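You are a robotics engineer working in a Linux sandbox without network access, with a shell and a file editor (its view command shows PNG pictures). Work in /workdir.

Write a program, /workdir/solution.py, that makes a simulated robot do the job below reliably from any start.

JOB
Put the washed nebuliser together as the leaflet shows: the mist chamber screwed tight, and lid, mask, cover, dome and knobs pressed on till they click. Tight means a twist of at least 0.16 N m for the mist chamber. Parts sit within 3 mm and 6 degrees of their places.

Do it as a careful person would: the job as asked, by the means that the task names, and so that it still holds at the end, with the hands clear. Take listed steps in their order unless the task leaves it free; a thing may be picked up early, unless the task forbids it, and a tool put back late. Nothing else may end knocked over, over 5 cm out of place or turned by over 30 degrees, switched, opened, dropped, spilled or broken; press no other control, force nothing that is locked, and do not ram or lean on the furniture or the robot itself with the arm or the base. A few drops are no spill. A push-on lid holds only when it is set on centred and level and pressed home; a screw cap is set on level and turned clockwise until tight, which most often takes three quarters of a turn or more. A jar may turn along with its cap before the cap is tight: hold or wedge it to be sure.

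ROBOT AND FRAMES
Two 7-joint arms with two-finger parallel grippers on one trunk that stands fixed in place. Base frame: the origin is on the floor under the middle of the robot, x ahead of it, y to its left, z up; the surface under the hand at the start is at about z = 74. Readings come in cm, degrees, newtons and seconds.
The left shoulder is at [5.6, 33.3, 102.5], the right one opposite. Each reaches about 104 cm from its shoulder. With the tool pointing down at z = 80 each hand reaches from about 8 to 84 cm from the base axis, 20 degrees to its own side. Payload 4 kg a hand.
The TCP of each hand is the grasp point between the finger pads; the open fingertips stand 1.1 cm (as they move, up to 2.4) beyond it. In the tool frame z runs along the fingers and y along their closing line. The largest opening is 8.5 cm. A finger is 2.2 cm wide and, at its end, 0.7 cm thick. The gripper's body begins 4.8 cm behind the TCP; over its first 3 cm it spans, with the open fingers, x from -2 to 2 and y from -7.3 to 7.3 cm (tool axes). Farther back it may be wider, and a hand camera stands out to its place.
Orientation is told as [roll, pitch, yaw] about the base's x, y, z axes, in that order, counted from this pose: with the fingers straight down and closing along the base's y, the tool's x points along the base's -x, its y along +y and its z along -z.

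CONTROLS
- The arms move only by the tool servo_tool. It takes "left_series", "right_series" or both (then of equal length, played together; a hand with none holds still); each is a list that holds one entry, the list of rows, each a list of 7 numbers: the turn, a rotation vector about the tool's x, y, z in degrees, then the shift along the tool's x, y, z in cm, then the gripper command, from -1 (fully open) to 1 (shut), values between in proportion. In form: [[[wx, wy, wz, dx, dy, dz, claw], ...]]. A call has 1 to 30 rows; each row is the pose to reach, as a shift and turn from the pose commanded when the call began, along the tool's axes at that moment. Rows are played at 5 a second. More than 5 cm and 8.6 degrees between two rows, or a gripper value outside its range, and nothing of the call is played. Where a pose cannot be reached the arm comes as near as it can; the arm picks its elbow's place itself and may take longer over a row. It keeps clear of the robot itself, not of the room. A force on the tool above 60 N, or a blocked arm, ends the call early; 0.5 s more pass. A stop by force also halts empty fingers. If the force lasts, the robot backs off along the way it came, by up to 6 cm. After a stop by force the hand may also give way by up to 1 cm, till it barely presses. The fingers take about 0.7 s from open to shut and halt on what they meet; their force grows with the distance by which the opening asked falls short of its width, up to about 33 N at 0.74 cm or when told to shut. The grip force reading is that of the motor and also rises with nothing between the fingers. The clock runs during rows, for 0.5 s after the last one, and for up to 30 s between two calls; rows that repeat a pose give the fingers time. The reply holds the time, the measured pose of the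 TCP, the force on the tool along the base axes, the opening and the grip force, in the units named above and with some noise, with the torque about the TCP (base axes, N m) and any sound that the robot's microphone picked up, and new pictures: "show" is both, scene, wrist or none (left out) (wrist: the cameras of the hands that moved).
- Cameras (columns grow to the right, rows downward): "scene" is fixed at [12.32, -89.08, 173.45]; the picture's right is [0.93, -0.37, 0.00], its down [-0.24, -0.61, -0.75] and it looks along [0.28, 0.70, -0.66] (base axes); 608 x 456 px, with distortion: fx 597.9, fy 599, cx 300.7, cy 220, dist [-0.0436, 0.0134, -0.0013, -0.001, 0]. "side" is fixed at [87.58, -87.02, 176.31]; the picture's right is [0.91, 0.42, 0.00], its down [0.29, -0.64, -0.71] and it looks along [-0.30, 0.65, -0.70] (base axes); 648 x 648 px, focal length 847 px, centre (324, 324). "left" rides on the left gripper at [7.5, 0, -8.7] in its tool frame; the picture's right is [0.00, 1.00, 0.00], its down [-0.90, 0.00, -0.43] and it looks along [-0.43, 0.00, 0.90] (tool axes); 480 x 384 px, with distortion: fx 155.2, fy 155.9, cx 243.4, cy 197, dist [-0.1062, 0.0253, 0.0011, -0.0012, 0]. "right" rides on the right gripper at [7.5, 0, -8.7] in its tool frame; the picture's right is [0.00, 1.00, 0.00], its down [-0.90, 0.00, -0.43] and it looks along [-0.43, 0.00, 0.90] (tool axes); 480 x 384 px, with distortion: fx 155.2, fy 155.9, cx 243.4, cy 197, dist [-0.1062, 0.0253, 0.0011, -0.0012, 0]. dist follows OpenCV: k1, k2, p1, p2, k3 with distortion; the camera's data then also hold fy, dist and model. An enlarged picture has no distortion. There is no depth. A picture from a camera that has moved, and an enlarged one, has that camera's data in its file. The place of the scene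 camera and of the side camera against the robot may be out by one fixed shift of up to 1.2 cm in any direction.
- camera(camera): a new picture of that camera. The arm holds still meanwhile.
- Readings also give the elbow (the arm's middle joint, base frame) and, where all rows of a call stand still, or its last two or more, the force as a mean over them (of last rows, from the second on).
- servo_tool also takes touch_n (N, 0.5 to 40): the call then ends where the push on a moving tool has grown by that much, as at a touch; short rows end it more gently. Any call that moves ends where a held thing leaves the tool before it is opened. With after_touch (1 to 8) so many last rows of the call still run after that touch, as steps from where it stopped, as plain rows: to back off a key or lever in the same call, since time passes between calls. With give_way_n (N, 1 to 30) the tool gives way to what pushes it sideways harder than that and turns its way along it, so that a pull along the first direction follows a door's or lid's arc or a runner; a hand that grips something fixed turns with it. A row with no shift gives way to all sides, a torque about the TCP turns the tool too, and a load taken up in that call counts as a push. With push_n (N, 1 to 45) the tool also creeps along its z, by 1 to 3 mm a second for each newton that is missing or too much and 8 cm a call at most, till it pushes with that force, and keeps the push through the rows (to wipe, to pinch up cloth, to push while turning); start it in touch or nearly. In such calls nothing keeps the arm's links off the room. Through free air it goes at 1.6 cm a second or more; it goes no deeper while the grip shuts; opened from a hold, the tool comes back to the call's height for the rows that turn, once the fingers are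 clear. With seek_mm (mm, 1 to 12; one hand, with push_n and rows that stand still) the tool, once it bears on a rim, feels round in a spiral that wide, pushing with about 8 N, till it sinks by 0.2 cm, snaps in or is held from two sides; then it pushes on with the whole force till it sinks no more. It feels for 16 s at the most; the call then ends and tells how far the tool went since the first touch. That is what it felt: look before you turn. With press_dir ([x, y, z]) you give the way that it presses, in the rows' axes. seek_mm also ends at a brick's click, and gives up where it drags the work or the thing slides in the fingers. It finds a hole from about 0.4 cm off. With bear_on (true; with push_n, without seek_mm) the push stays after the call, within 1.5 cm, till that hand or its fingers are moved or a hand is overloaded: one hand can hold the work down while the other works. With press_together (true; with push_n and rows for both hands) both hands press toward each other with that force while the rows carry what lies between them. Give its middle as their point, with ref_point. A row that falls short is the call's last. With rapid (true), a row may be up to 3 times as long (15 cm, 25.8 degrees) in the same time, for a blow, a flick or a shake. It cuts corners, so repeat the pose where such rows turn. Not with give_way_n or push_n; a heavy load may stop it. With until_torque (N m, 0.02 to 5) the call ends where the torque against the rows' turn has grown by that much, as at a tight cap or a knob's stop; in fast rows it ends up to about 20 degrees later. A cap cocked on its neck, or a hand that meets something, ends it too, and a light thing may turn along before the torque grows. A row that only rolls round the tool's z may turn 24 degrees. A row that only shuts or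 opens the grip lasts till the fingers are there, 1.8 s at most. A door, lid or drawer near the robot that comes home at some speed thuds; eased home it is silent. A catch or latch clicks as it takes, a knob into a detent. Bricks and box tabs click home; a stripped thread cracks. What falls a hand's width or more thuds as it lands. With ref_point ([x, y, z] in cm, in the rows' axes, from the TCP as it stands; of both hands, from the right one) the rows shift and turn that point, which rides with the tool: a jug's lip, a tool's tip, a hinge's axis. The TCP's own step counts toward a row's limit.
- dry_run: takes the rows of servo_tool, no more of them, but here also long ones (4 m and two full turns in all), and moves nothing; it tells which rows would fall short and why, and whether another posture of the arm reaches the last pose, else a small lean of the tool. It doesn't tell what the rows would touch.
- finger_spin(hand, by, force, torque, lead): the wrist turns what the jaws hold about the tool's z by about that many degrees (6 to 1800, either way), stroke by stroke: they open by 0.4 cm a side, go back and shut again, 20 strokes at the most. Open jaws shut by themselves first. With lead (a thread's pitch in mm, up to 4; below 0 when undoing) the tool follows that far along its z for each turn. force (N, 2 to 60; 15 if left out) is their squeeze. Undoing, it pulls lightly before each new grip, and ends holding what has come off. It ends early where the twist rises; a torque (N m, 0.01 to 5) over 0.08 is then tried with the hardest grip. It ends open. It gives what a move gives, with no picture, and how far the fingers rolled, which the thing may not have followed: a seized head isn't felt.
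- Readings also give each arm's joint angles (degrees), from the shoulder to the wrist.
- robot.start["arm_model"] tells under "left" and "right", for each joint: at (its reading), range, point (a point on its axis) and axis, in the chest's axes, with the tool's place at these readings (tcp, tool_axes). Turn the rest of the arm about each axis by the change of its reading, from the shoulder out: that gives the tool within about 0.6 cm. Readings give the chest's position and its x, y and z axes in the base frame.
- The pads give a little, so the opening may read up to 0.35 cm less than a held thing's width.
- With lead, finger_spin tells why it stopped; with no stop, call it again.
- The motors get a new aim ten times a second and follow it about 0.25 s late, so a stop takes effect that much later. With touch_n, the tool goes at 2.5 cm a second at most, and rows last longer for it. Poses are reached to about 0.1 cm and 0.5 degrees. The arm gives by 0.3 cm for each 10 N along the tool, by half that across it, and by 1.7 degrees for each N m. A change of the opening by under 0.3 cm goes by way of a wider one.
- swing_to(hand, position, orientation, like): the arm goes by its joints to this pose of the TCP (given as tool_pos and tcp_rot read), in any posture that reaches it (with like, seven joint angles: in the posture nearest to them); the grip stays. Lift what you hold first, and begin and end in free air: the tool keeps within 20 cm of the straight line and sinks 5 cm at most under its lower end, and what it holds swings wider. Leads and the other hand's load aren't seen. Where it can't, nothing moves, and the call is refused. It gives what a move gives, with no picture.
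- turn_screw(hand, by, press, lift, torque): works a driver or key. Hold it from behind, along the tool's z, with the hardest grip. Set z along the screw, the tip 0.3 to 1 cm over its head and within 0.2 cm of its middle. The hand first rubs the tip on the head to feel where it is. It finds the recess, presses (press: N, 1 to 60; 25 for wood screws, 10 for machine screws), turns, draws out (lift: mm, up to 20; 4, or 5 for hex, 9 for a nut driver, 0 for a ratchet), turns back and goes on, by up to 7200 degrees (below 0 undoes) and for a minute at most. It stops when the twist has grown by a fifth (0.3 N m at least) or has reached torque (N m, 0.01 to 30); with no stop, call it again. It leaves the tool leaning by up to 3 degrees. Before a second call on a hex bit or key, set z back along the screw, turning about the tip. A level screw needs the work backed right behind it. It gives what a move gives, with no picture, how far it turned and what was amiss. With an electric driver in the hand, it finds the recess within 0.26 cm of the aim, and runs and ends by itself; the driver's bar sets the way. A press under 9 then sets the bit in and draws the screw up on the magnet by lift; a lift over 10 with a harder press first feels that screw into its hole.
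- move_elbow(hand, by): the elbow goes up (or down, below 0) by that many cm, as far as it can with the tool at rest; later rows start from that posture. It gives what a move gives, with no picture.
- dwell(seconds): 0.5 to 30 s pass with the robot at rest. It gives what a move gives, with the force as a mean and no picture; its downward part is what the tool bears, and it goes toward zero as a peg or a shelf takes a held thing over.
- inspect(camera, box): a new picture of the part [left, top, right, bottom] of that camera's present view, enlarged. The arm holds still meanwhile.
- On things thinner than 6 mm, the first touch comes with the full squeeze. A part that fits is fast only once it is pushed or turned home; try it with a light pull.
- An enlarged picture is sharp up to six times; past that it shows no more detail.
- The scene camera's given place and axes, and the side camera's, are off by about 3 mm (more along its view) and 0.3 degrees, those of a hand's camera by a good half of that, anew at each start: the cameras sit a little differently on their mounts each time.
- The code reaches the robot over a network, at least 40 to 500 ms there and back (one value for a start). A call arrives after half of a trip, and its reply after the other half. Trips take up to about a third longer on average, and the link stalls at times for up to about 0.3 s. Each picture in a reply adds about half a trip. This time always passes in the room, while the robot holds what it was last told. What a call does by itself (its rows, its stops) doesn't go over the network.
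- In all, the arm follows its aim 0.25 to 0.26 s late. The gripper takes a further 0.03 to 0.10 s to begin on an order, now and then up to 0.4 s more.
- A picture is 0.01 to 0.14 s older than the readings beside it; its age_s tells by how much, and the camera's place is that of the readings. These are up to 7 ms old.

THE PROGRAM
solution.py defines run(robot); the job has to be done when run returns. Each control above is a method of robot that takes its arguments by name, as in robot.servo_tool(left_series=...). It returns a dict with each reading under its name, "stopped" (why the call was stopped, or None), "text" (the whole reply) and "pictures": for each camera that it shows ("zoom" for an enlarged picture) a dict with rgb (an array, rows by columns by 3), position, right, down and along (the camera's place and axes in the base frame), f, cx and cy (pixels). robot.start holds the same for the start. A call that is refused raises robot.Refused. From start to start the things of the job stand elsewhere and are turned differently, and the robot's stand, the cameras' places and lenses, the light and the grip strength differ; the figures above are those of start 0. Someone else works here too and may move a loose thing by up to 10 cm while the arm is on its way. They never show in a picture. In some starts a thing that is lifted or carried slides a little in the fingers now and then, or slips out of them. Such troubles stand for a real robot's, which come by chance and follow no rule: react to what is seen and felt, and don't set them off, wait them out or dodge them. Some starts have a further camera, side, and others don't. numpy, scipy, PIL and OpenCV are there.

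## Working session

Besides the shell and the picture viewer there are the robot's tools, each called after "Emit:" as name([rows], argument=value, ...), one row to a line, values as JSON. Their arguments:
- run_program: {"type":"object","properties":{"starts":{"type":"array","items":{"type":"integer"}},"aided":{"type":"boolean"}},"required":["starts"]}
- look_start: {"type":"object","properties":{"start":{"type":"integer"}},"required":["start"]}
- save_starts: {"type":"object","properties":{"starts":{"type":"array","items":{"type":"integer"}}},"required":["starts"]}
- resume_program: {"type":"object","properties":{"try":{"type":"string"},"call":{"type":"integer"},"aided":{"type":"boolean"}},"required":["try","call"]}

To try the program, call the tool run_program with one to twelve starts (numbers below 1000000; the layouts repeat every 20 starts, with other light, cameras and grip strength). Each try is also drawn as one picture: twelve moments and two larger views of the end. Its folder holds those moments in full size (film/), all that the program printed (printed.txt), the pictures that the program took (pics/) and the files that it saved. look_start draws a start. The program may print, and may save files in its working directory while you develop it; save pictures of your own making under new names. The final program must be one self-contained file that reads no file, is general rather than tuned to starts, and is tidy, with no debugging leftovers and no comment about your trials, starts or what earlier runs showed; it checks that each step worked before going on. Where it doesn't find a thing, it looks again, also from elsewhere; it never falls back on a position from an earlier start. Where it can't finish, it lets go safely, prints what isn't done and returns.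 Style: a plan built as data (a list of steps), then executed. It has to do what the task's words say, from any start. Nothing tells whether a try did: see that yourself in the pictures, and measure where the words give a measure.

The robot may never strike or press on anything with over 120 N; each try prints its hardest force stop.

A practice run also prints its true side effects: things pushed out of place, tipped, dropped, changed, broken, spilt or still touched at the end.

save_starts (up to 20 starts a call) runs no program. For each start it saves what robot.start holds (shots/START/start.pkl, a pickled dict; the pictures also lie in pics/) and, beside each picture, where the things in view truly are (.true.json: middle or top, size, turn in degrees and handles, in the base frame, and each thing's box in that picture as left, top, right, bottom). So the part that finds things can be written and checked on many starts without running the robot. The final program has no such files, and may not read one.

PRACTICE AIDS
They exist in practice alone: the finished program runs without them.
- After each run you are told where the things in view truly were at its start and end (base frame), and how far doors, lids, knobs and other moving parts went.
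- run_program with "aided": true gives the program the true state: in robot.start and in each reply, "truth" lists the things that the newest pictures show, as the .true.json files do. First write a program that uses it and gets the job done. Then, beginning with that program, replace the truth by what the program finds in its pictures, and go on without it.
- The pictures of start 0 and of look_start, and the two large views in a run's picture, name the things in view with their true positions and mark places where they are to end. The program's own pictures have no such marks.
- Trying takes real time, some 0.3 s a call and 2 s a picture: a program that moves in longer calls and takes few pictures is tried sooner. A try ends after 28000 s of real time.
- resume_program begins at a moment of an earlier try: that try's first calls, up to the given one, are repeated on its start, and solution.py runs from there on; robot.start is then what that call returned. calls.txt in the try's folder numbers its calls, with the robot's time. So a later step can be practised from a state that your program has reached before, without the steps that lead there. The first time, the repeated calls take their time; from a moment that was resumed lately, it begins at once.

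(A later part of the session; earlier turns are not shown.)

```bash
cd /workdir && cat src/f_*.py
```

```text
# ---------------------------------------------------------------- the bench

@dataclass(frozen=True)
class Grasp:
    hand: Hand
    pose: Pose
    width: float
    opening: float
    merit: float


def righting(held, width):
    """The tool's pose over a level spot that sets a held part on it as upright as the hand's bulk allows."""
    up = held.pose.R[:, 2]
    ideal = np.clip(math.degrees(math.atan2(-up[0], -up[2])), -60, 40) * (abs(up[1]) < 0.7)
    lowest = np.vstack([held.skin(), fingers(width).skin])
    for lean in np.linspace(ideal, 0, 13):
        R = tool_axes(0, lean)
        floor = (lowest @ R[2]).min()
        if (BULK.skin @ R[2]).min() > floor + 0.8:
            break
    return Pose(-np.append(R[:2] @ held.middle, floor), R)


def pinches(body, point, closing, width):
    """Poses of the tool with a point of a body between the pads, and the fingertips clear of what it lies on."""
    tip = tip_length(width)
    for lean, aside in lattice(range(-60, 41, 10), (-0.6, 0, 0.6)) if abs(closing[2]) < 0.55 else ():
        R = tool_axes(heading(closing) - 90, lean, math.degrees(math.asin(closing[2])))
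        deepest = Pose(point - R @ [aside, 0, tip - 0.9], R)
        least = max(body.foot() + 0.2 - deepest.out(fingers(width).skin)[:, 2].min(), 0)
        for pose in (deepest.shifted((least + rise) * UP) for rise in (0, 0.2, 0.4)):
            x, _, z = pose.into(point)
            if abs(x) < 0.9 and z < tip - 0.3 and body.distance(pose.out(fingers(width + 0.4).skin)).min() > 0:
                yield pose
                break


class Bench:
    """What is known to stand where, and the grasps that it leaves room for."""

    def __init__(self, hands):
        self.hands = hands
        self.unit, self.loose, self.mounted = None, [], {}
        self.homes = self.ground = self.area = None
        self.tried = []

    def bodies(self, *but):
        unit = [self.unit, Body(HOUSING, self.unit.pose)] if self.unit else []
        return [body for body in unit + self.loose + list(self.mounted.values()) if body not in but]

    def parts(self, kind):
        return [body for body in self.loose if body.kind is kind]

    def base_of(self, step):
        return next(body for body in self.bodies(*self.loose) if body.kind is step.onto)

    def seat_of(self, step):
        return self.base_of(step).pose @ placed(*step.seat)

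    def move_unit(self, pose):
        for body in self.mounted.values():
            body.pose = pose @ self.unit.pose.inverse() @ body.pose
        self.unit.pose = pose

    def missing(self, kind):
        known = self.bodies() + [hand.held for hand in self.hands if hand.held]
        return sum(step.part is kind for step in PLAN) > sum(body.kind is kind for body in known)

    def admit(self, body):
        """Takes a sighting for a part, if one is missing and no other stands there."""
        rivals = self.loose + [other for other in self.mounted.values() if other.kind.tints == body.kind.tints]
        if self.missing(body.kind) and all(other.distance(body.middle[None])[0] > 0.3 for other in rivals):
            self.loose.append(body)

    def take_stock(self, views, kinds, least):
        """Notes the parts that stand in these pictures and are missing so far."""
        housing = Body(HOUSING, self.unit.pose)
        found = [body for kind in kinds if self.missing(kind)
                 for view in views for body in sightings(view, kind, self.bodies())]
        for body in ranked(found):
            if body.score > least and housing.distance(body.middle[None])[0] > 0:
                self.admit(body)

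    def strike_off(self, view, hidden):
        """Forgets the parts that a picture shows to be gone from where they were."""
        for body in list(self.loose):
            others = hidden + self.bodies(body)
            covered = any(other.hides(body.middle[None], view.eye)[0] for other in others)
            if view.shows(body.skin()).all() and not covered and colouring(view, body, others) < 0.12:
                self.loose.remove(body)

    def mark_out(self):
        """Fixes the ground that the job's things take up, and the area between it and the robot."""
        corners = [body.skin()[:, :2] for body in self.bodies()]
        self.homes = np.array([body.middle for body in self.bodies()])
        self.ground = ConvexHull(np.vstack(corners)).equations
        self.area = ConvexHull(np.vstack(corners + [hand.shoulder[:2] for hand in self.hands])).equations

    def gaps(self, points):
        return np.min([body.distance(points) for body in self.bodies()], 0)

    def clearance(self, points, *but):
        """The least distance from these points to the things that are known."""
        least = 5.0
        for body in self.bodies(*but):
            near = points[np.linalg.norm(points - body.middle, axis=1) < body.kind.size + least]
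            if len(near):
                least = min(least, body.distance(near).min())
        return least

    def spot_at(self, view, pixel, kind):
        """Where a part is that shows at a pixel, if it rests on what lies behind it."""
        ray = np.array([view.on_level(pixel, z) for z in np.arange(TABLE + 22, TABLE, -0.25)])
        behind = ray[np.argmax(np.append(self.gaps(ray)[:-1] < 0.1, True))]
        return view.on_level(pixel, behind[2] + 0.6 * kind.size)

    def free_spots(self, kind):
        """Places with room for a part, among and in front of where the job's things stood, the roomiest first."""
        spots = lattice(np.arange(20, 80, 2.5), np.arange(-50, 50, 2.5), [TABLE + 1])
        beyond = spots[:, None] - self.homes
        in_front = ((beyond[..., 0] < 1) & (abs(beyond[..., 1]) < 7)).any(1)
        spots = spots[in_front & (outside(self.ground, spots) < -kind.radius)]
        gaps = self.gaps(spots) - kind.radius
        order = np.argsort(-np.minimum(gaps, 7) + 0.03 * np.linalg.norm(spots - self.unit.pose.p, axis=1))
        return [spots[i] - UP for i in order if gaps[i] > 1.5]

    def grasps(self, hand, poses, width, rise, openings, *but):
        """Those of these poses that the hand reaches and has room at, best first; ones tried before come last."""
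        grasps = []
        for pose in poses:
            if hand.reaches(pose) and hand.reaches(pose.shifted(rise * UP)):
                bulk = pose.out(BULK.skin)
                far_out = np.clip((outside(self.area, bulk) - 0.4 * (bulk[:, 2] - TABLE)).max(), 0, 25)
                between = pose.out(fingers(width).skin * [1, 0.3, 1])
                free = min(self.clearance(np.vstack([bulk, between]), *but), bulk[:, 2].min() - TABLE - 0.5, 2.0)
                for opening in np.minimum(width + np.array(openings), 8.5):
                    swept = pose.out(np.vstack([fingers(width).skin, fingers(opening).skin]))
                    room = min(self.clearance(swept, *but), free)
                    if room > 0.3:
                        break
                repeats = sum(apart(pose.p, other.p) < 2 and np.trace(pose.R.T @ other.R) > 2.5 for other in self.tried)
                narrowed = opening < min(width + openings[0], 8.5)
                merit = room - 0.08 * far_out - 0.3 * narrowed - abs(hand.posture(pose)[2]) / 500
                if room > -0.15 and merit > -0.7:
                    grasps.append(Grasp(hand, pose, width, opening, merit - repeats))
        return sorted(grasps, key=lambda grasp: -grasp.merit)

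    def upright_grasps(self, hand, kind, pose, rise, openings, *but):
        """Ways to hold a standing part from straight above and go up by `rise`."""
        yaws = heading(pose.R[:, 0]) + np.array([0, 180]) if not kind.round else range(0, 360, 15)
        poses = [Pose(pose.p + UP * (kind.tips + tip_length(kind.width)), tool_axes(yaw)) for yaw in yaws]
        return self.grasps(hand, poses, kind.width, rise, openings, *but)

    def placings(self, hand, step):
        seat = self.seat_of(step)
        under = [body for body in self.mounted.values() if apart(body.pose.p, seat.p) < 1]
        held = self.parts(step.part)
        return self.upright_grasps(hand, step.part, seat, step.entry + 3, [0.8], self.unit, *under, *held)

    def pressings(self, step):
        """Ways to set both fingertips on the upper rim of a part that sits in its place, best first."""
        kind, seat = step.part, self.mounted[step].pose
        width = 2 * np.hypot(*kind.skin[kind.skin[:, 2] == kind.height, :2].T).max() - 1.0
        poses = [Pose(seat.p + UP * (kind.height + tip_length(width)), tool_axes(yaw)) for yaw in range(0, 360, 15)]
        under = [body for body in self.mounted.values() if apart(body.pose.p, seat.p) < 1]
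        grasps = [grasp for hand in self.hands for grasp in self.grasps(hand, poses, width, 4, [0], self.unit, *under)]
        return sorted(grasps, key=lambda grasp: -grasp.merit)

    def leaning_grasps(self, hand, body):
        """Ways to take a part however it lies."""
        frame, grasps = body.pose, []
        if body.kind.round:
            frame = frame @ placed(0, 0, 0, heading((frame.R[2, 1], -frame.R[2, 0])))
        for height, closing, width in body.kind.handles:
            poses = pinches(body, frame.out(height * UP), frame.R @ closing, width)
            grasps += self.grasps(hand, poses, width, 11, [2.0, 1.1], body)
        return grasps

    def setting_down(self, hand, held, width, step):
        """A way to set the held part down, as upright as it can be, where a hand can take it on to its place."""
        placers = [other for other in self.hands if self.placings(other, step)] or self.hands
        tool, ways = righting(held, width), []
        for spot in self.free_spots(held.kind):
            if any(27 < other.posture(Pose(spot + 4 * UP, FINGERS_DOWN))[0] < 68 for other in placers):
                poses = [placed(*spot, yaw) @ tool for yaw in range(0, 360, 20)]
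                ways += self.grasps(hand, poses, width, 11, [2.0])[:1]
                if ways and ways[-1].merit > min(1.2, tool.out(BULK.skin)[:, 2].min() - 0.9):
                    break
        return max(ways, key=lambda way: way.merit, default=None)

    def moving_grasp(self, body, step):
        """The grasp that best brings a part to stand where it is handy."""
        def worth(grasp):
            held = Body(body.kind, grasp.pose.inverse() @ body.pose)
            tool = righting(held, grasp.width)
            off_centre = abs(held.middle[0])
            return (2 * min(grasp.merit, 1.0) - (tool @ held.pose).tilt() / 15 - 0.1 * off_centre
                    - (2 - abs(tool.R[2, 2]) - abs(grasp.pose.R[2, 2])))

        grasps = [grasp for hand in self.hands for grasp in self.leaning_grasps(hand, body)]
        for grasp in sorted(grasps, key=worth, reverse=True)[:12]:
            if self.setting_down(grasp.hand, Body(body.kind, grasp.pose.inverse() @ body.pose), grasp.width, step):
                return grasp
        return None
```

```bash
cd /workdir && sed -n 1,420p src/g_job.py
```

```text
# ---------------------------------------------------------------- the job

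# Points from which the hand cameras take in the table.
STATIONS = [(36, -48), (60, -48), (60, -24), (36, -24), (36, 0), (60, 0), (36, 44), (60, 44), (60, 22), (36, 22)]
MORE_STATIONS = [(72, 12), (72, -12), (72, 34), (72, -36), (24, 30), (24, -30), (24, 8), (48, 10), (48, -12),
                 (48, 33), (48, -36), (48, -62), (48, 58)]
LIKELY, SURE = 0.2, 0.3  # least scores of a sighting: in the survey, and in a single picture
ATTEMPTS, SEARCHES = 12, 3  # for each step
TIGHT_TORQUE = 0.26  # N m, well over the 0.16 that is asked
HOME_FORCE = 22  # N, more than the stiffest catch takes


class Job:
    def __init__(self, robot):
        readings = dict(robot.start)
        self.hands = [Hand(robot, side, readings) for side in ('right', 'left')]
        self.active = self.hands[0]
        self.bench = Bench(self.hands)
        self.trail = {}  # for each kind of part, the places along which it last went
        self.doubt = dict.fromkeys((step.part for step in PLAN), 0)  # from 2 on, it may have fallen over
        self.strikes = 0  # from 2 on, the held part is set down and taken anew
        self.vain_searches = 0
        self.past_mending = 0  # catches that let go and did not take again when pressed

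    # ---- getting about

    def travel(self, hand, target):
        """Sends the other hand to rest, then goes up as far as needed, over to the target, and down to it."""
        if self.active is not hand:
            self.travel(self.active, self.active.rest)
            self.active = hand
        if hand.wound_up() and target is not hand.rest:
            self.travel(hand, hand.rest)
            hand.swing(hand.rest)
        start, way = hand.pose, []
        if apart(start.p, target.p) > 1.5 or hand.miss(Pose(start.p, target.R)) > 1.0:
            for z in np.arange(TABLE + 14, TABLE + 36, 2.0):
                way = [start.at_height(max(z, start.p[2])), target.at_height(max(z, target.p[2]))]
                poses = hand.path(*way)[len(hand.path(way[0])) - 1:]
                if self.bench.clearance(np.vstack([pose.out(hand.skin()) for pose in poses])) > 2.0:
                    break
        if way and hand.go(*way) or hand.miss(target) > 0.6 and hand.blocked(target, 2.0, 6):
            raise Setback('the hand met something on its way')
        if hand.miss(target) > 1.5 and target is not hand.rest:
            raise Setback('the hand fell short')

    def hover(self, hand, point, height, yaws=(90, 135, -90)):
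        """Brings the hand's camera over a point, or as near as the area that is known to be free allows."""
        if self.bench.area is not None:
            point = drawn_into(self.bench.area, point)
        poses = [hand.over(point, yaw * hand.sign, height) for yaw in yaws]
        pose = next((pose for pose in poses if hand.reaches(pose)), poses[0])
        while self.bench.clearance(pose.out(hand.skin())) < 3:
            pose = hand.over(point, heading(-pose.R[:, 0]), pose.p[2] + 1)
        self.travel(hand, pose)

    def nearest_hand(self, point):
        """The hand to look at a point with; one that holds a part goes on with it."""
        if self.active.held:
            return self.active
        return min(self.hands, key=lambda hand: apart(hand.shoulder, point) - 5 * (hand is self.active))

    # ---- finding things

    def view_from_above(self, point):
        hand = self.nearest_hand(point)
        self.hover(hand, point, TABLE + 27)
        return hand.look(hand.pose.out(hand.lens.eye + [[-14, -25, 35], [20, 0, 35], [-14, 25, 35]]))

    def survey(self):
        """Finds the unit and the parts, and measures how the cameras sit on the hands."""
        for hand in self.hands:
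            hand.grip(8.5)
            hand.swing(hand.rest)
        views = [(self.view_from_above(point), self.active) for point in STATIONS]
        self.bench.unit = sight_unit([view for view, _ in views])
        for hand in reversed(self.hands):
            self.calibrate(hand)
        for view, hand in views:
            view.remount(hand.mount)
        self.bench.take_stock([view for view, _ in views], self.doubt, LIKELY)
        note('survey', None, [], *[f'{b.kind.name.split()[1]} {b.score:.2f}' for b in self.bench.loose])
        self.bench.mark_out()

    def calibrate(self, hand):
        """Measures how the hand's camera sits on its mount, from the unit as seen from several sides."""
        unit = self.bench.unit
        for _ in range(2):
            views = []
            for yaw, height in ((50, 19), (110, 22), (170, 16), (230, 19), (80, 16)):
                self.hover(hand, unit.pose.p, TABLE + height, [hand.sign * hand.bearing(unit.pose.p) + yaw])
                views.append(hand.look(unit.skin()))
                mount = mount_error(views, unit) if len(views) >= 3 else None
                if mount is not None:
                    hand.mount = mount
                    note('mount', None, [], len(views), mount)
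                    return
            self.find_unit()
        raise Setback('the unit cannot be made out')

    def find_unit(self):
        """Finds the unit anew, with all that sits on it."""
        unit = self.bench.unit
        for offset in ((0, 0, 0), (0, 10, 0), (0, -10, 0), (-10, 0, 0), (10, 0, 0)):
            view = self.view_from_above(unit.pose.p + offset)
            seen = sight_unit([view], joined([unit, *self.bench.mounted.values()], unit.pose), unit.pose)
            note('unit', view, [seen], round(seen.score, 2), round(seen.support), seen.pose.p - unit.pose.p)
            if seen.support > 80:
                self.bench.move_unit(seen.pose)
                return view
        raise Setback('the unit is not to be seen')

    def take_stock(self, view):
        self.bench.strike_off(view, self.active.obstructions())
        self.bench.take_stock([view], [kind for kind, doubt in self.doubt.items() if doubt < 2], SURE)

    def examine(self, kind, near):
        """A part near a point, however it lies, from close looks from three sides; None if it is not there."""
        hand, views = self.nearest_hand(near), []
        for angle in (90, 180, 270):
            self.hover(hand, near + 8.5 * turn('z', hand.bearing(near) + angle)[:, 0], near[2] + 15)
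            views.append(hand.look(near + (kind.size + 3) * AROUND))
        known = self.bench.bodies()
        body = locate(views, kind, near, known)
        if body is None:
            for view in views: note('examine', view, [], kind.name, 'NONE', near)
            return None
        colour = np.mean([colouring(view, body, known) for view in views])
        for view in views: note('examine', view, [body], kind.name, round(body.score, 2), round(colour, 2), near, body.middle, round(body.pose.tilt()), others=known)
        if body.score < 0.57 or colour < 0.3:
            return None
        if body.upright():
            x, y, z = body.middle - UP * kind.height / 2
            body.pose = placed(x, y, z if z > TABLE + 0.5 else TABLE, heading(body.pose.R[:, 0]))
        return body

    def search(self, kind):
        """Looks for a part along the way it went, then from station to station; closely if it may have fallen."""
        bench, ruled_out = self.bench, []
        trail = self.trail.get(kind, [bench.unit.pose.p])
        for point in trail + sorted(STATIONS + MORE_STATIONS, key=lambda point: apart(point, trail[0])):
            view = self.view_from_above(point)
            self.take_stock(view)
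            pixels = view.spots(kind, view.unexplained(kind, bench.bodies()), 3) if self.doubt[kind] >= 2 else []
            spots = [bench.spot_at(view, pixel, kind) for pixel in pixels]
            note('search', view, bench.loose, kind.name, [b.middle for b in bench.parts(kind)], spots)
            for spot in spots:
                new = all(apart(spot, other) > 2 for other in ruled_out)
                if new and bench.missing(kind) and outside(bench.area, spot) < 8:
                    ruled_out.append(spot)
                    body = self.examine(kind, spot)
                    if body:
                        bench.admit(body)
            if not bench.missing(kind):
                return
        if not bench.parts(kind):
            self.doubt[kind] += 2
            self.vain_searches += 1
            raise Setback('it is nowhere to be seen')

    def lose(self, body, why):
        """Gives up what was known of a part's place."""
        self.bench.loose.remove(body)
        self.trail[body.kind] = [body.middle]
        self.doubt[body.kind] += 1
        raise Setback(why)

    # ---- taking and moving parts

    def take(self, grasp, body):
        hand, kind = grasp.hand, body.kind
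        self.bench.tried.append(grasp.pose)
        standoff = body.skin()[:, 2].max() + 2.5 - grasp.pose.out(fingers(grasp.width).skin)[:, 2].min()
        hand.aim_fingers(grasp.opening)
        self.travel(hand, grasp.pose.shifted(standoff * UP))
        view, hidden = hand.look(body.surroundings(1.5)), hand.obstructions() + self.bench.bodies(body)
        seen = slide(view, Body(kind, body.pose), 1.2, hidden, view.likeness(kind))
        fit(view, seen, [0.4, 0.4, 0, 0, 0, 10 * (not kind.round)], hidden)
        note('pick', view, [seen], kind.name, hand.side, round(seen.score, 2), seen.pose.p - body.pose.p, round(grasp.merit, 1), round(grasp.opening - grasp.width, 1), others=hidden)
        if seen.score < 0.52:
            self.lose(body, 'it is not where it was seen')
        target, body.pose = seen.pose @ body.pose.inverse() @ grasp.pose, seen.pose
        hand.go(target.shifted((standoff - 1.5) * UP), step=1.5)
        if hand.blocked(target, 0.8, 4):
            self.lose(body, 'a finger came down on something')
        hand.settle(target, 0.1)
        hand.grip(0)
        if not -0.6 < hand.width - grasp.width < 0.4:
            hand.grip(grasp.opening)
            self.lose(body, 'the fingers did not shut on it')
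        self.bench.loose.remove(body)
        self.trail[kind] = [body.middle]
        hold = hand.pose.inverse() @ body.pose.shifted(-hand.pose.into(target.p)[1] * hand.pose.R[:, 1])
        if kind.round and body.upright():
            hold = Pose(hold.p, hand.pose.R.T @ turn('z', heading(hand.pose.R[:, 1]) - 90))
        hand.held, hand.held_width, self.strikes = Body(kind, hold), hand.width, 0
        view = hand.look(body.surroundings(0.8))
        seen = fit(view, hand.load(), [0.2, 0.2, 0, 0, 0, 2 * (not kind.round)], [hand.fingers()])
        note('grip', view, [seen], round(seen.score, 2), (seen.pose.p - hand.load().pose.p) @ hand.pose.R, others=[hand.fingers()])
        hand.held = Body(kind, hand.pose.inverse() @ seen.pose)

    def set_down(self, hand, step):
        way = self.bench.setting_down(hand, hand.held, hand.width, step)
        if way is None:
            raise Setback('there is no room to set it down')
        self.bench.tried.append(way.pose)
        self.travel(hand, way.pose.shifted(2.5 * UP))
        if not hand.blocked(way.pose.shifted(0.3 * UP), 0.5, 4):
            hand.go(way.pose.shifted(-1.2 * UP), step=0.2, rest=0, touch_n=4)
        part, hand.held = hand.load(), None
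        note('down', None, [], part.middle, round(part.pose.tilt()), round(part.foot(), 2), round(way.merit, 1))
        hand.grip(way.opening)
        hand.go(hand.pose.shifted(UP * (part.kind.size + 4)), step=1.5)
        self.trail[part.kind] = [part.middle]
        if self.doubt[part.kind] < 2 and part.upright():
            self.bench.loose.append(Body(part.kind, placed(*part.pose.p[:2], TABLE, heading(part.pose.R[:, 0]))))
        else:
            self.doubt[part.kind] += 2

    def fetch(self, step):
        """Gets the part into a hand that can put it in its place; first stands it up or moves it if need be."""
        bench, kind = self.bench, step.part
        for _ in range(5):
            if not bench.parts(kind) or self.doubt[kind] >= 2 and bench.missing(kind):
                self.search(kind)
            ways = []
            for hand in self.hands:
                for placing in bench.placings(hand, step)[:1]:
                    for body in filter(Body.upright, bench.parts(kind)):
                        for grasp in bench.upright_grasps(hand, kind, body.pose, 11, [2.0, 1.1], body)[:1]:
                            merit = min(grasp.merit, placing.merit, 0.8) - apart(hand.shoulder, body.middle) / 50
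                            ways.append((merit, grasp, body))
            if ways:
                _, grasp, body = max(ways, key=lambda way: way[0])
                self.take(grasp, body)
                return grasp.hand
            body = bench.parts(kind)[0]
            grasp = bench.moving_grasp(body, step)
            if grasp is None:
                self.lose(body, 'no hand can get at it')
            self.take(grasp, body)
            self.strikes = 2
            self.set_down(grasp.hand, step)
        raise Setback('it does not come to stand within reach')

    # ---- putting parts in their places

    def measure_hold(self, hand):
        """Sees how the part sits between the fingers, where it may have slid."""
        part, tool, hidden = hand.load(), hand.pose, [hand.fingers()]
        view = hand.look(part.surroundings(0.8))
        pads = Pose(tool.out([0, 0, tip_length(hand.width) - 0.7]), tool.R)
        level = [fit(view, Body(part.kind, part.pose.shifted(depth * tool.R[:, 2])),
                     [aside, 0.05, down, 0, 0, 0.5], hidden, frame=pads)
                 for depth, aside, down in ((0, 0.3, 0.03), (0, 0.03, 0.3), (0.4, 0.03, 0.3), (0.8, 0.03, 0.3))]
        tipped = [slide(view, Body(part.kind, pads @ Pose(np.zeros(3), turn('y', pitch)) @ pads.inverse() @ part.pose),
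                        1.4, hidden, view.likeness(part.kind), tool.R.T[::2]) for pitch in range(-32, 33, 8)]
        tipped = [fit(view, body, [0.4, 0.05, 0.4, 0, 5, 0.5], hidden, (0.3, 0.2, 0.12, 0.08), pads)
                  for body in ranked(tipped)[:3]]
        best = max(level + tipped, key=lambda body: body.score + 0.15 * (body in level) + 0.03 * (body in level[:2]))
        note('hold', view, [best], part.kind.name, *[(round(b.score, 2), (b.pose.p - part.pose.p) @ tool.R, round(b.pose.tilt(), 1)) for b in (best if best in level else ranked(level)[0], ranked(tipped)[0])], 'SLID' * (best in tipped), others=hidden)
        hand.held = Body(part.kind, tool.inverse() @ best.pose)
        if best.score < 0.5 or best.pose.tilt() > 8 or apart(best.pose.out(UP * part.kind.tips), tool.p) > 0.7:
            self.strikes += 2
            raise Setback('it has slid in the fingers')

    def measure_base(self, view, step, hidden):
        """Sees exactly where the thing is that the step's part goes onto, and tells whether it is there at all."""
        bench, base = self.bench, self.bench.base_of(step)
        hidden = hidden + [body for body in bench.mounted.values() if body is not base]
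        freedom = [0.3, 0.3, 0, 0, 0, 0.5 * (base is bench.unit)]
        tries = [Body(base.kind, base.pose), slide(view, Body(base.kind, base.pose), 0.8, hidden)]
        seen = ranked(fit(view, body, freedom, hidden) for body in tries)[0]
        note('base', view, [seen], round(seen.score, 2), seen.pose.p - base.pose.p, others=hidden)
        if seen.score < 0.45:
            return False
        if base is bench.unit:
            bench.move_unit(seen.pose)
        base.pose = seen.pose
        return True

    def seated_pose(self, hand, step):
        """The tool's pose, near the present one, with the held part on its seat."""
        part, seat = hand.load().pose, self.bench.seat_of(step)
        level = spin(np.degrees(np.cross(part.R[:, 2], UP))) if part.tilt() > 1.5 else np.eye(3)
        twist = 0 if step.part.round else wrap(2 * (heading(seat.R[:, 0]) - heading(part.R[:, 0]))) / 2
        return Pose(seat.p, turn('z', twist) @ level @ part.R) @ hand.held.pose.inverse()

    def line_up(self, hand, step):
        """Carries the held part over its place; gives the tool's pose that seats it."""
        bench = self.bench
        placings = bench.placings(hand, step)
        if not placings:
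            self.strikes += 2
            raise Setback('this hand does not reach its place')
        self.travel(hand, placings[0].pose.shifted(UP * (step.entry + 2.8)))
        self.measure_hold(hand)
        bench.tried.append(placings[0].pose)
        place = Body(step.part, bench.seat_of(step)).surroundings(1.5)
        view = hand.look(np.vstack([bench.base_of(step).skin(), place]))
        if not self.measure_base(view, step, hand.obstructions()):
            raise Setback('its place is not where it was')
        goal = self.seated_pose(hand, step)
        tips = goal.shifted(0.3 * UP).out(fingers(hand.width).skin)
        if bench.clearance(tips, *bench.loose, *bench.mounted.values()) < 0:
            self.strikes += 2
            raise Setback('it has slid too far up between the fingers')
        return goal

    def let_in(self, hand, goal, step):
        """Lets the held part down into its place, feeling for the way in where it bears on a rim."""
        def caught():
            if self.loosened():
                raise Setback('a catch was heard to let go')
            play = 0.75 if step.fixing == 'screw' else 0.35
            return hand.pose.p[2] > goal.p[2] + play and not (step.fixing == 'click' and hand.clicked())

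        hand.go(goal.shifted(UP * (step.entry + 1.2)), step=1.0)
        above = goal.shifted(UP * (step.entry + 0.5))
        hand.go(above, step=0.5)
        hand.settle(above, 0.06)
        hand.go(goal.shifted(-0.5 * UP), step=0.2, rest=0, touch_n=3)
        note('touch', None, [], 3, hand.pose.p - goal.p)
        if caught():
            hand.go(goal.at_height(hand.pose.p[2] + 0.1), rest=2)
            hand.go(goal.shifted(-0.5 * UP), step=0.15, rest=0, touch_n=7)
            note('touch', None, [], 7, hand.pose.p - goal.p)
        for width in (2, 4):
            if caught():
                hand.push(9, seek_mm=width)
                note('seek', None, [], hand.pose.p - goal.p)
        if caught():
            self.strikes += 1
            raise Setback('it did not go in')

    def seat(self, hand):
        """Presses a part lightly home, and lets go."""
        hand.push(6)
        hand.push(2)
        note('press', None, [], 2, hand.pose.p - _T['goal'].p, hand.heard)
        hand.release()

    def click(self, hand):
        """Presses a part on till it clicks, and lets go. One that does not click is gripped and pressed anew."""
        held, first = hand.held, hand.pose
        for _ in range(3):
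            for force in (12, 20, 26):
                hand.push(force)
                note('press', None, [], force, hand.pose.p - _T['goal'].p, hand.heard)
                if hand.clicked():
                    break
            hand.push(2)
            hand.release()
            if hand.clicked():
                return
            hand.go(first.shifted(0.3 * UP), rest=2)
            hand.grip(0)
            hand.held = held
            if not hand.holding() or self.loosened():
                break
        self.strikes += 1
        raise Setback('it did not click')

    def screw(self, hand):
        """Screws a part tight, and lets go. One that sticks before it is down is taken off again."""
        hand.push(6)
        hand.push(2)
        held, hand.held = hand.held, None
        rolled = 0
        for _ in range(3):
            reply = hand.call('finger_spin', hand=hand.side, by=720, force=20, torque=TIGHT_TORQUE, lead=3)
            note('spin', None, [], reply['fingers rolled'], reply['stopped'], hand.pose.p - _T['goal'].p)
            rolled += abs(reply['fingers rolled'])
            if 'torque' in str(reply['stopped']):
                if rolled > 270:
                    return hand.release()
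                break
        hand.call('finger_spin', hand=hand.side, by=-720, force=30, lead=-3)
        hand.grip(0)
        hand.held = held
        self.strikes += 2
        raise Setback('it did not screw down tight')

    def press_home(self, step):
        """Presses with the fingertips on top of a part that sits in its place."""
        grasps = self.bench.pressings(step)
        if not grasps:
            raise Setback(f'no hand can press on the {step.part.name}')
        hand, top = grasps[0].hand, grasps[0].pose
        hand.aim_fingers(grasps[0].width)
        self.travel(hand, top.shifted(3 * UP))
        hand.go(top.shifted(-0.5 * UP), step=0.3, rest=0, touch_n=3)
        hand.push(HOME_FORCE)
        note('home', None, [], step.part.name, hand.pose.p - top.p, hand.heard)
        hand.push(2)
        hand.go(top.shifted(4 * UP), step=1.5)

    def confirm(self, step):
        """Sees whether the step's part sits in its place, and notes it there if so."""
        hand, bench, kind = self.active, self.bench, step.part
        tries = [Body(kind, bench.seat_of(step)) for _ in range(2)]
        view, hidden = hand.look(tries[0].surroundings(1.0)), hand.obstructions() + bench.bodies()
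        slide(view, tries[1], 0.5, hidden)
        seen = ranked(fit(view, body, [0.1, 0.1, 0.15, 1, 1, 0], hidden) for body in tries)[0]
        note('check', view, [seen], round(seen.score, 2), seen.pose.p - bench.seat_of(step).p, round(seen.pose.tilt(), 1), others=hidden)
        if seen.score < 0.45 or np.linalg.norm(seen.pose.p - bench.seat_of(step).p) > 0.3:
            self.find_unit()
            middle = Body(kind, bench.seat_of(step)).middle
            found = self.examine(kind, middle)
            if np.linalg.norm(found.middle - middle) > 0.5 if found else colouring(view, seen, hidden) < 0.2:
                self.doubt[kind] += 2
                self.trail[kind] = [middle]
                return False
        bench.mounted[step] = Body(kind, bench.seat_of(step))
        return True

    # ---- carrying out the plan
```

```bash
cd /workdir && sed -n 420,540p src/g_job.py; cat src/e_hand.py; cat src/z_dev.py; cat build.sh final.sh
```

```text
    def recover(self, step):
        """After a setback: lifts the hand, looks about, and sets down a part that has to be taken anew."""
        hand = self.active
        if hand.held and not hand.holding():
            kind, hand.held = hand.held.kind, None
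            first, last = self.trail[kind][0], hand.pose.p
            self.trail[kind] = [(first + last) / 2, last, first]
            self.doubt[kind] += 2
        hand.go(hand.pose.shifted(0.8 * UP), step=0.1, rest=0)
        hand.go(hand.pose.at_height(max(hand.pose.p[2], min(hand.pose.p[2] + 5, TABLE + 27))), step=1.5)
        if not hand.held:
            hand.grip(8.5)
        self.take_stock(self.find_unit())
        if hand.held and (self.strikes >= 2 or self.loosened()):
            self.doubt[hand.held.kind] += 1
            self.set_down(hand, step)

    def put_on(self, step):
        hand = self.active if self.active.held else self.fetch(step)
        goal = self.line_up(hand, step)
        hand.heard = ''
        self.let_in(hand, goal, step)
        getattr(self, step.fixing)(hand)
        hand.go(hand.pose.shifted(UP * (step.part.height - step.part.tips + 4)), step=1.5)

    def complete(self, step):
        """Works at a step till it is done or a loose catch has to be seen to first; False if it gives up."""
        self.bench.tried, self.vain_searches, is_on = [], 0, False
        for attempt in range(ATTEMPTS):
            if self.vain_searches >= SEARCHES:
                break
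            try:
                if attempt:
                    self.recover(step)
                    if self.loosened():
                        return True
                if not is_on:
                    self.put_on(step)
                    is_on = True
                if self.confirm(step):
                    return True
                is_on = False
                raise Setback('it does not sit in its place')
            except Setback as setback:
                print(f'{step.part.name}: {setback}')
        return False

    def to_do(self):
        return [step for step in PLAN if step not in self.bench.mounted]

    def catches(self):
        return [step for step in self.bench.mounted if step.fixing == 'click']

    def open_catches(self):
        """How many of the parts that were clicked on have been heard to come loose."""
        return max(len(self.catches()) - sum(hand.latched for hand in self.hands), 0)

    def loosened(self):
        return self.open_catches() > self.past_mending

    def press_over(self):
        """Presses the clicked parts that lie free home again, the latest first, till all catches hold."""
        for step in sorted(self.catches(), key=PLAN.index, reverse=True):
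            if self.loosened() and all(other.onto is not step.part for other in self.bench.mounted):
                self.press_home(step)

    def look_over(self):
        """Looks at the outer parts that could have come off, and strikes off those that have."""
        sound = []
        self.find_unit()
        for step in reversed(PLAN):
            part = self.bench.mounted.get(step)
            if part and all(apart(part.middle, other.middle) > 1.5 for other in sound):
                if step.fixing == 'seat' or self.open_catches():
                    del self.bench.mounted[step]
                if step in self.bench.mounted or self.confirm(step):
                    sound.append(part)

    def finish(self):
        """Sets down what is still held, and takes the hands out of the way."""
        hand = self.active
        if hand.holding():
            hand.go(hand.pose.shifted(4 * UP), step=1.5)
            self.set_down(hand, self.to_do()[0])
        hand.held = None
        self.travel(hand, hand.rest)


def insist(action):
    """Tries an action up to three times, and tells whether it went through."""
    for _ in range(3):
        try:
            action()
            return True
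        except Setback as setback:
            print(f'{action.__name__}: {setback}')
    return False


def run(robot):
    job = Job(robot)
    if insist(job.survey):
        for _ in range(2 * len(PLAN)):
            if not (job.to_do() and job.complete(job.to_do()[0])):
                break
            if job.loosened() or not job.to_do():
                insist(job.look_over)
                insist(job.press_over)
                job.past_mending = job.open_catches()
    insist(job.finish)
    undone = ', '.join([step.part.name for step in job.to_do()] + ['a catch that let go'] * job.open_catches())
    print(f'Not done: {undone}' if undone else 'The nebuliser is put together.')

# ---------------------------------------------------------------- the hands

class Setback(Exception):
    """Something did not go as meant, and the step has to be tried anew."""


def tool_axes(yaw, lean=0.0, roll=0.0):
    """Fingers down and the camera on the side that `yaw` points away from; `lean` tips the fingers toward `yaw`."""
    return turn('z', yaw) @ turn('x', roll) @ turn('y', -lean) @ FINGERS_DOWN


def tip_length(width):
    """How far the fingertips stand beyond the TCP at an opening."""
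    return 1.1 + 5.7 * (math.sqrt(1 - (0.643 - (8.5 - width) / 11.4) ** 2) - 0.766)


@functools.lru_cache(maxsize=None)
def fingers(width):
    tip, half = tip_length(width), width / 2
    return Kind('fingers', [block for s in (-1, 1) for block in (
        Block((-1.1, s * half, tip - 3.8), (1.1, s * (half + 0.7), tip)),
        Block((-1.1, s * (half + 0.7), tip - 3.8), (1.1, s * (half + 1.4), tip - 0.7)),
        Block((-1.5, s * (half + 0.5), -4.8), (1.5, s * (half + 2.9), tip - 3.4)))])


BULK = Kind('gripper body, camera and wrist', [
    Block((-2, -7.3, -7.8), (2, 7.3, -4.8)), Block((-7, -2.5, -17), (-4, 2.5, -9)),
    Block((5, -2.5, -13), (10, 2.5, -6.7)), Block((4, -4.5, -23), (9, 4.5, -16)),
    *(rod(4.5, 4, (0, 0, -11.8 - 4 * i)) for i in range(7))])


class Hand:
    def __init__(self, robot, side, readings):
        self.robot, self.side, self.readings = robot, side, readings
        self.sign = 1 if side == 'left' else -1
        model = robot.start['arm_model'][side]
        joints = np.array(model['point'])
        self.shoulder = np.array(robot.start['chest position']) + [*joints[0][:2], joints[1][2]]
        self.upper, self.fore = np.linalg.norm(joints[3] - joints[1]), np.linalg.norm(joints[5] - joints[3])
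        self.length = np.linalg.norm(joints[5] - model['tcp'])
        self.rest = Pose(np.array([38.0, 50 * self.sign, TABLE + 30]), tool_axes(90 * self.sign))
        self.lens = View(robot.start['pictures'][side])
        self.lens.given = self.pose.inverse() @ self.lens.given
        self.mount = np.zeros(6)
        self.lens.remount(self.mount)
        self.claw = -1.0
        self.held, self.held_width = None, 0.0
        self.heard = ''
        self.latched = 0  # the catches that were heard to take, less those that were heard to let go

    def read(self, name):
        return self.readings[f'{self.side}_{name}']

    @property
    def pose(self):
        return Pose(np.array(self.read('tool_pos'), float), turn('xyz', self.read('tcp_rot')) @ FINGERS_DOWN)

    @property
    def width(self):
        return round(max(float(self.read('grip_width')), 0.0), 1)

    def call(self, control, **arguments):
        try:
            reply = getattr(self.robot, control)(**arguments)
        except self.robot.Refused as refusal:
            raise Setback(f'a call was refused ({refusal})')
        self.readings.update(reply)
        sounds = str(reply.get('heard', ''))
        self.heard += sounds
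        self.latched += sounds.count('snap') - sounds.count('pop')
        return reply

    def holding(self):
        return self.held is not None and self.width > self.held_width - 0.8

    def load(self):
        """The held part where it now is."""
        return Body(self.held.kind, self.pose @ self.held.pose)

    def skin(self):
        """Points all over the hand and what it holds, in the tool's frame."""
        return np.vstack([BULK.skin, fingers(self.width).skin] + ([self.held.skin()] if self.held else []))

    def wound_up(self):
        angles = self.read('joint angles')
        return abs(angles[0]) > 135 or abs(angles[2]) > 120

    def posture(self, pose):
        """The span from shoulder to wrist, and the wrist's bend and roll, with the elbow up."""
        arm = pose.p - self.length * pose.R[:, 2] - self.shoulder
        span, along = np.linalg.norm(arm), normed(arm)
        a = (span ** 2 + self.upper ** 2 - self.fore ** 2) / (2 * span)
        elbow = a * along + math.sqrt(max(self.upper ** 2 - a * a, 0)) * normed(UP - along[2] * along)
        fore = normed(arm - elbow) @ pose.R
        return span, math.degrees(math.acos(np.clip(fore[2], -1, 1))), -self.sign * heading(fore)

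    def reaches(self, pose):
        span, bend, roll = self.posture(pose)
        from_other_arm = apart(pose.p - self.length * pose.R[:, 2], self.shoulder * [1, -1, 1])
        return 25.5 < span < 71.5 and 12 < bend < 110 and abs(roll) < 160 and from_other_arm > 28

    def bearing(self, point):
        return heading(point - self.shoulder)

    def play(self, rows, **options):
        series = [[[float(v) for v in row] for row in rows]]
        return self.call('servo_tool', **{self.side + '_series': series}, **options)

    def path(self, *targets, step=4.5):
        """Poses through the targets, turning the way round that keeps the wrist off its stop."""
        poses, roll = [self.pose], self.read('joint angles')[6]
        for target in targets:
            first = poses[-1]
            rel = first.R.T @ target.R
            twist = heading((rel[0, 0] + rel[1, 1], rel[1, 0] - rel[0, 1]))
            tilt, ways = spin_of(rel @ turn('z', -twist)), []
            for angle in (twist, twist - math.copysign(360, twist)):
                n = 1 + int(max(np.linalg.norm(target.p - first.p) / step, math.hypot(angle, *tilt) / 8.0))
                leg = [Pose(first.p + s * (target.p - first.p), first.R @ spin(s * tilt) @ turn('z', s * angle))
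                       for s in np.arange(1, n + 1) / n]
                ways.append((np.unwrap([roll] + [self.posture(pose)[2] for pose in leg], period=360)[-1], leg))
                if abs(ways[0][0]) < 190:
                    break
            roll, leg = min(ways, key=lambda way: abs(way[0]))
            poses += leg
        return poses[1:]

    def go(self, *targets, step=4.5, rest=1, **options):
        """Moves through the targets, and tells whether something stopped the move."""
        poses, origin = self.path(*targets, step=step) + [targets[-1]] * rest, self.pose
        while poses:
            batch, poses = poses[:30], poses[30:]
            steps = [origin.inverse() @ pose for pose in batch]
            count = next((i for i, s in enumerate(steps) if np.linalg.norm(spin_of(s.R)) > 170), len(steps))
            batch, poses = batch[:count], batch[count:] + poses
            reply = self.play([[*spin_of(s.R), *s.p, self.claw] for s in steps[:count]], **options)
            if self.held and not self.holding():
                raise Setback('it left the fingers')
            if reply['stopped']:
                return True
            origin = batch[-1]
        return False

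    def blocked(self, target, step, touch):
        """Feels its way to a pose, and tells whether it is stopped short of it twice."""
        return all(self.go(target, step=step, touch_n=touch) and self.miss(target) > 0.3 for _ in range(2))

    def miss(self, target):
        """How far the tool is from a pose, with a degree counted as a millimetre."""
        error = self.pose.inverse() @ target
        return max(np.linalg.norm(error.p), 0.1 * np.linalg.norm(spin_of(error.R)))

    def settle(self, target, within):
        for share in (1.0, 0.7, 0.7, 0.5):
            if self.miss(target) < within:
                break
            self.go(target.shifted((1 - share) * (self.pose.p - target.p)), step=1.5, rest=2)

    def aim_fingers(self, width):
        self.claw = float(np.clip(1 - 2 * width / 8.5, -1, 1))

    def grip(self, width):
        self.aim_fingers(width)
        self.play([[0, 0, 0, 0, 0, 0, self.claw]] * 2)

    def release(self):
        self.held = None
        self.grip(max(self.width, self.held_width + 0.9))

    def push(self, force, **options):
        """Presses along the fingers with a force."""
        self.play([[0, 0, 0, 0, 0, 0, self.claw]] * 6, push_n=force, **options)

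    def clicked(self):
        """Whether a catch was heard to take, and not to let go after that."""
        return self.heard.rfind('snap') > self.heard.rfind('pop')

    def swing(self, target):
        """Goes to a pose in free air by the joints, into the plain elbow-up posture."""
        like = [-self.sign * self.bearing(target.p), 20, 0, 85, 0, 75, self.posture(target)[2]]
        orientation = Rotation.from_matrix(target.R @ FINGERS_DOWN).as_euler('xyz', degrees=True)
        return self.call('swing_to', hand=self.side, position=[float(v) for v in target.p],
                         orientation=[float(v) for v in orientation], like=[float(v) for v in like])

    def look(self, points, margin=5):
        """An enlarged picture of the hand's camera that takes in these points."""
        pixels, size = self.lens.project(self.pose.into(points)), self.lens.size
        low, high = np.clip(pixels.min(0) - margin, 0, size), np.clip(pixels.max(0) + margin, 0, size)
        half = size / 2 * np.clip(((high - low) / size).max(), 1 / 6, 1)
        middle = np.clip((low + high) / 2, half, size - half)
        box = [int(round(v)) for v in (*(middle - half), *(middle + half))]
        return View(self.robot.inspect(camera=self.side, box=box)['pictures']['zoom'], self.mount)

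    def fingers(self):
        return Body(fingers(self.width), self.pose)

    def obstructions(self):
        """What rides in front of the hand's camera."""
        return [self.fingers()] + ([self.load()] if self.held else [])

    def over(self, point, yaw, height):
        """The pose with the camera above a point, drawn in toward the shoulder as far as the reach needs."""
        pose = Pose(np.array([point[0], point[1], height]), tool_axes(yaw))
        pose = pose.shifted(-(pose.R @ self.lens.eye) * [1, 1, 0])
        outward = normed((pose.p - self.shoulder) * [1, 1, 0])
        while self.posture(pose)[0] > 71:
            pose = pose.shifted(-outward)
        while self.posture(pose)[0] < 33:
            pose = pose.shifted(outward)
        return pose



# DEV ONLY
import pickle, time, re, traceback
from PIL import Image
np.set_printoptions(precision=2, suppress=True, legacy='1.25')
_N = [0]; _LOG = []; _T = {}
def _w(*words):
    with open('log.txt', 'a') as f: f.write(' '.join(str(w) for w in words) + '\n')
_print = print
def print(*words):
    _w('!!', *words); _print(f'[{_N[0]}]', *words)
def note(tag, view, bodies, *words, others=()):
    if view is None: return _w('#   ', tag, *words)
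    im = view.picture['rgb'].astype(np.float32); im = (np.clip(im / np.percentile(im, 99.5), 0, 1) ** .75 * 255).astype(np.uint8)
    for b, col in zip(bodies, [(255, 0, 0), (255, 255, 0), (0, 255, 0)] * 9):
        P, _ = b.edges(view.eye, 0.1, [o for o in others if o is not b])
        for u in view.project(P[view.shows(P)]): im[int(u[1]), int(u[0])] = col
    _N[0] += 1
    Image.fromarray(im).save(f'n{_N[0]:03d}_{tag}.jpg', quality=90)
    ser = lambda b: (b.kind.name, b.pose.p, b.pose.R, b.kind.pieces[3].at[1] * 2 - .7 if b.kind.name == 'fingers' else b.score)
    _LOG.append((tag, view.picture, view.camera.p, view.camera.R, [ser(b) for b in bodies], [ser(b) for b in others], _T.get('truth')))
    _w(f'#[{_N[0]}]', tag, *words)
_call = Hand.call
def _logged(self, control, **a):
    r = _call(self, control, **a)
    odd = [l.replace("the force on the tool changed by as much as was asked; the commanded pose now lies on the row's line, as far along as the tool got", 'TOUCH') for l in r['text'].split('\n') if not re.match(r'(left_|right_|time_s|chest|left joints|right joints)', l)]
    opts = {k: v for k, v in a.items() if 'series' not in k}
    n = len(a.get(self.side + '_series', [[]])[0])
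    _w(f"{r['time_s']} {self.side[0]} {control[:5]} n={n} {opts or ''} -> {self.read('tool_pos')} {self.read('tcp_rot')} F{self.read('wrist_force')} w{self.read('grip_width')} J{[round(a) for a in self.read('joint angles')]}", *odd)
    return r
Hand.call = _logged
_run = run
def run(robot):
    _insp = robot.inspect
    def insp(**a):
        r = _insp(**a); _T['truth'] = r.get('truth'); return r
    try: robot.inspect = insp
    except Exception: pass
    try: _run(robot)
    except Exception: _w('!!', traceback.format_exc()); raise
    finally: pickle.dump(_LOG, open('notes.pkl', 'wb'))

_let_in = Job.let_in
def _noted_let_in(self, hand, goal, step):
    _T['goal'] = goal; return _let_in(self, hand, goal, step)
Job.let_in = _noted_let_in
cd /workdir; cat src/[a-y]_*.py src/z_dev.py > solution.py; python -m pyflakes solution.py 2>/dev/null; python -c "import solution"
cd /workdir; cat src/[a-y]_*.py | grep -v -E '^\s*(for view in views: )?note\(' > solution.py; python -c "import solution"
```

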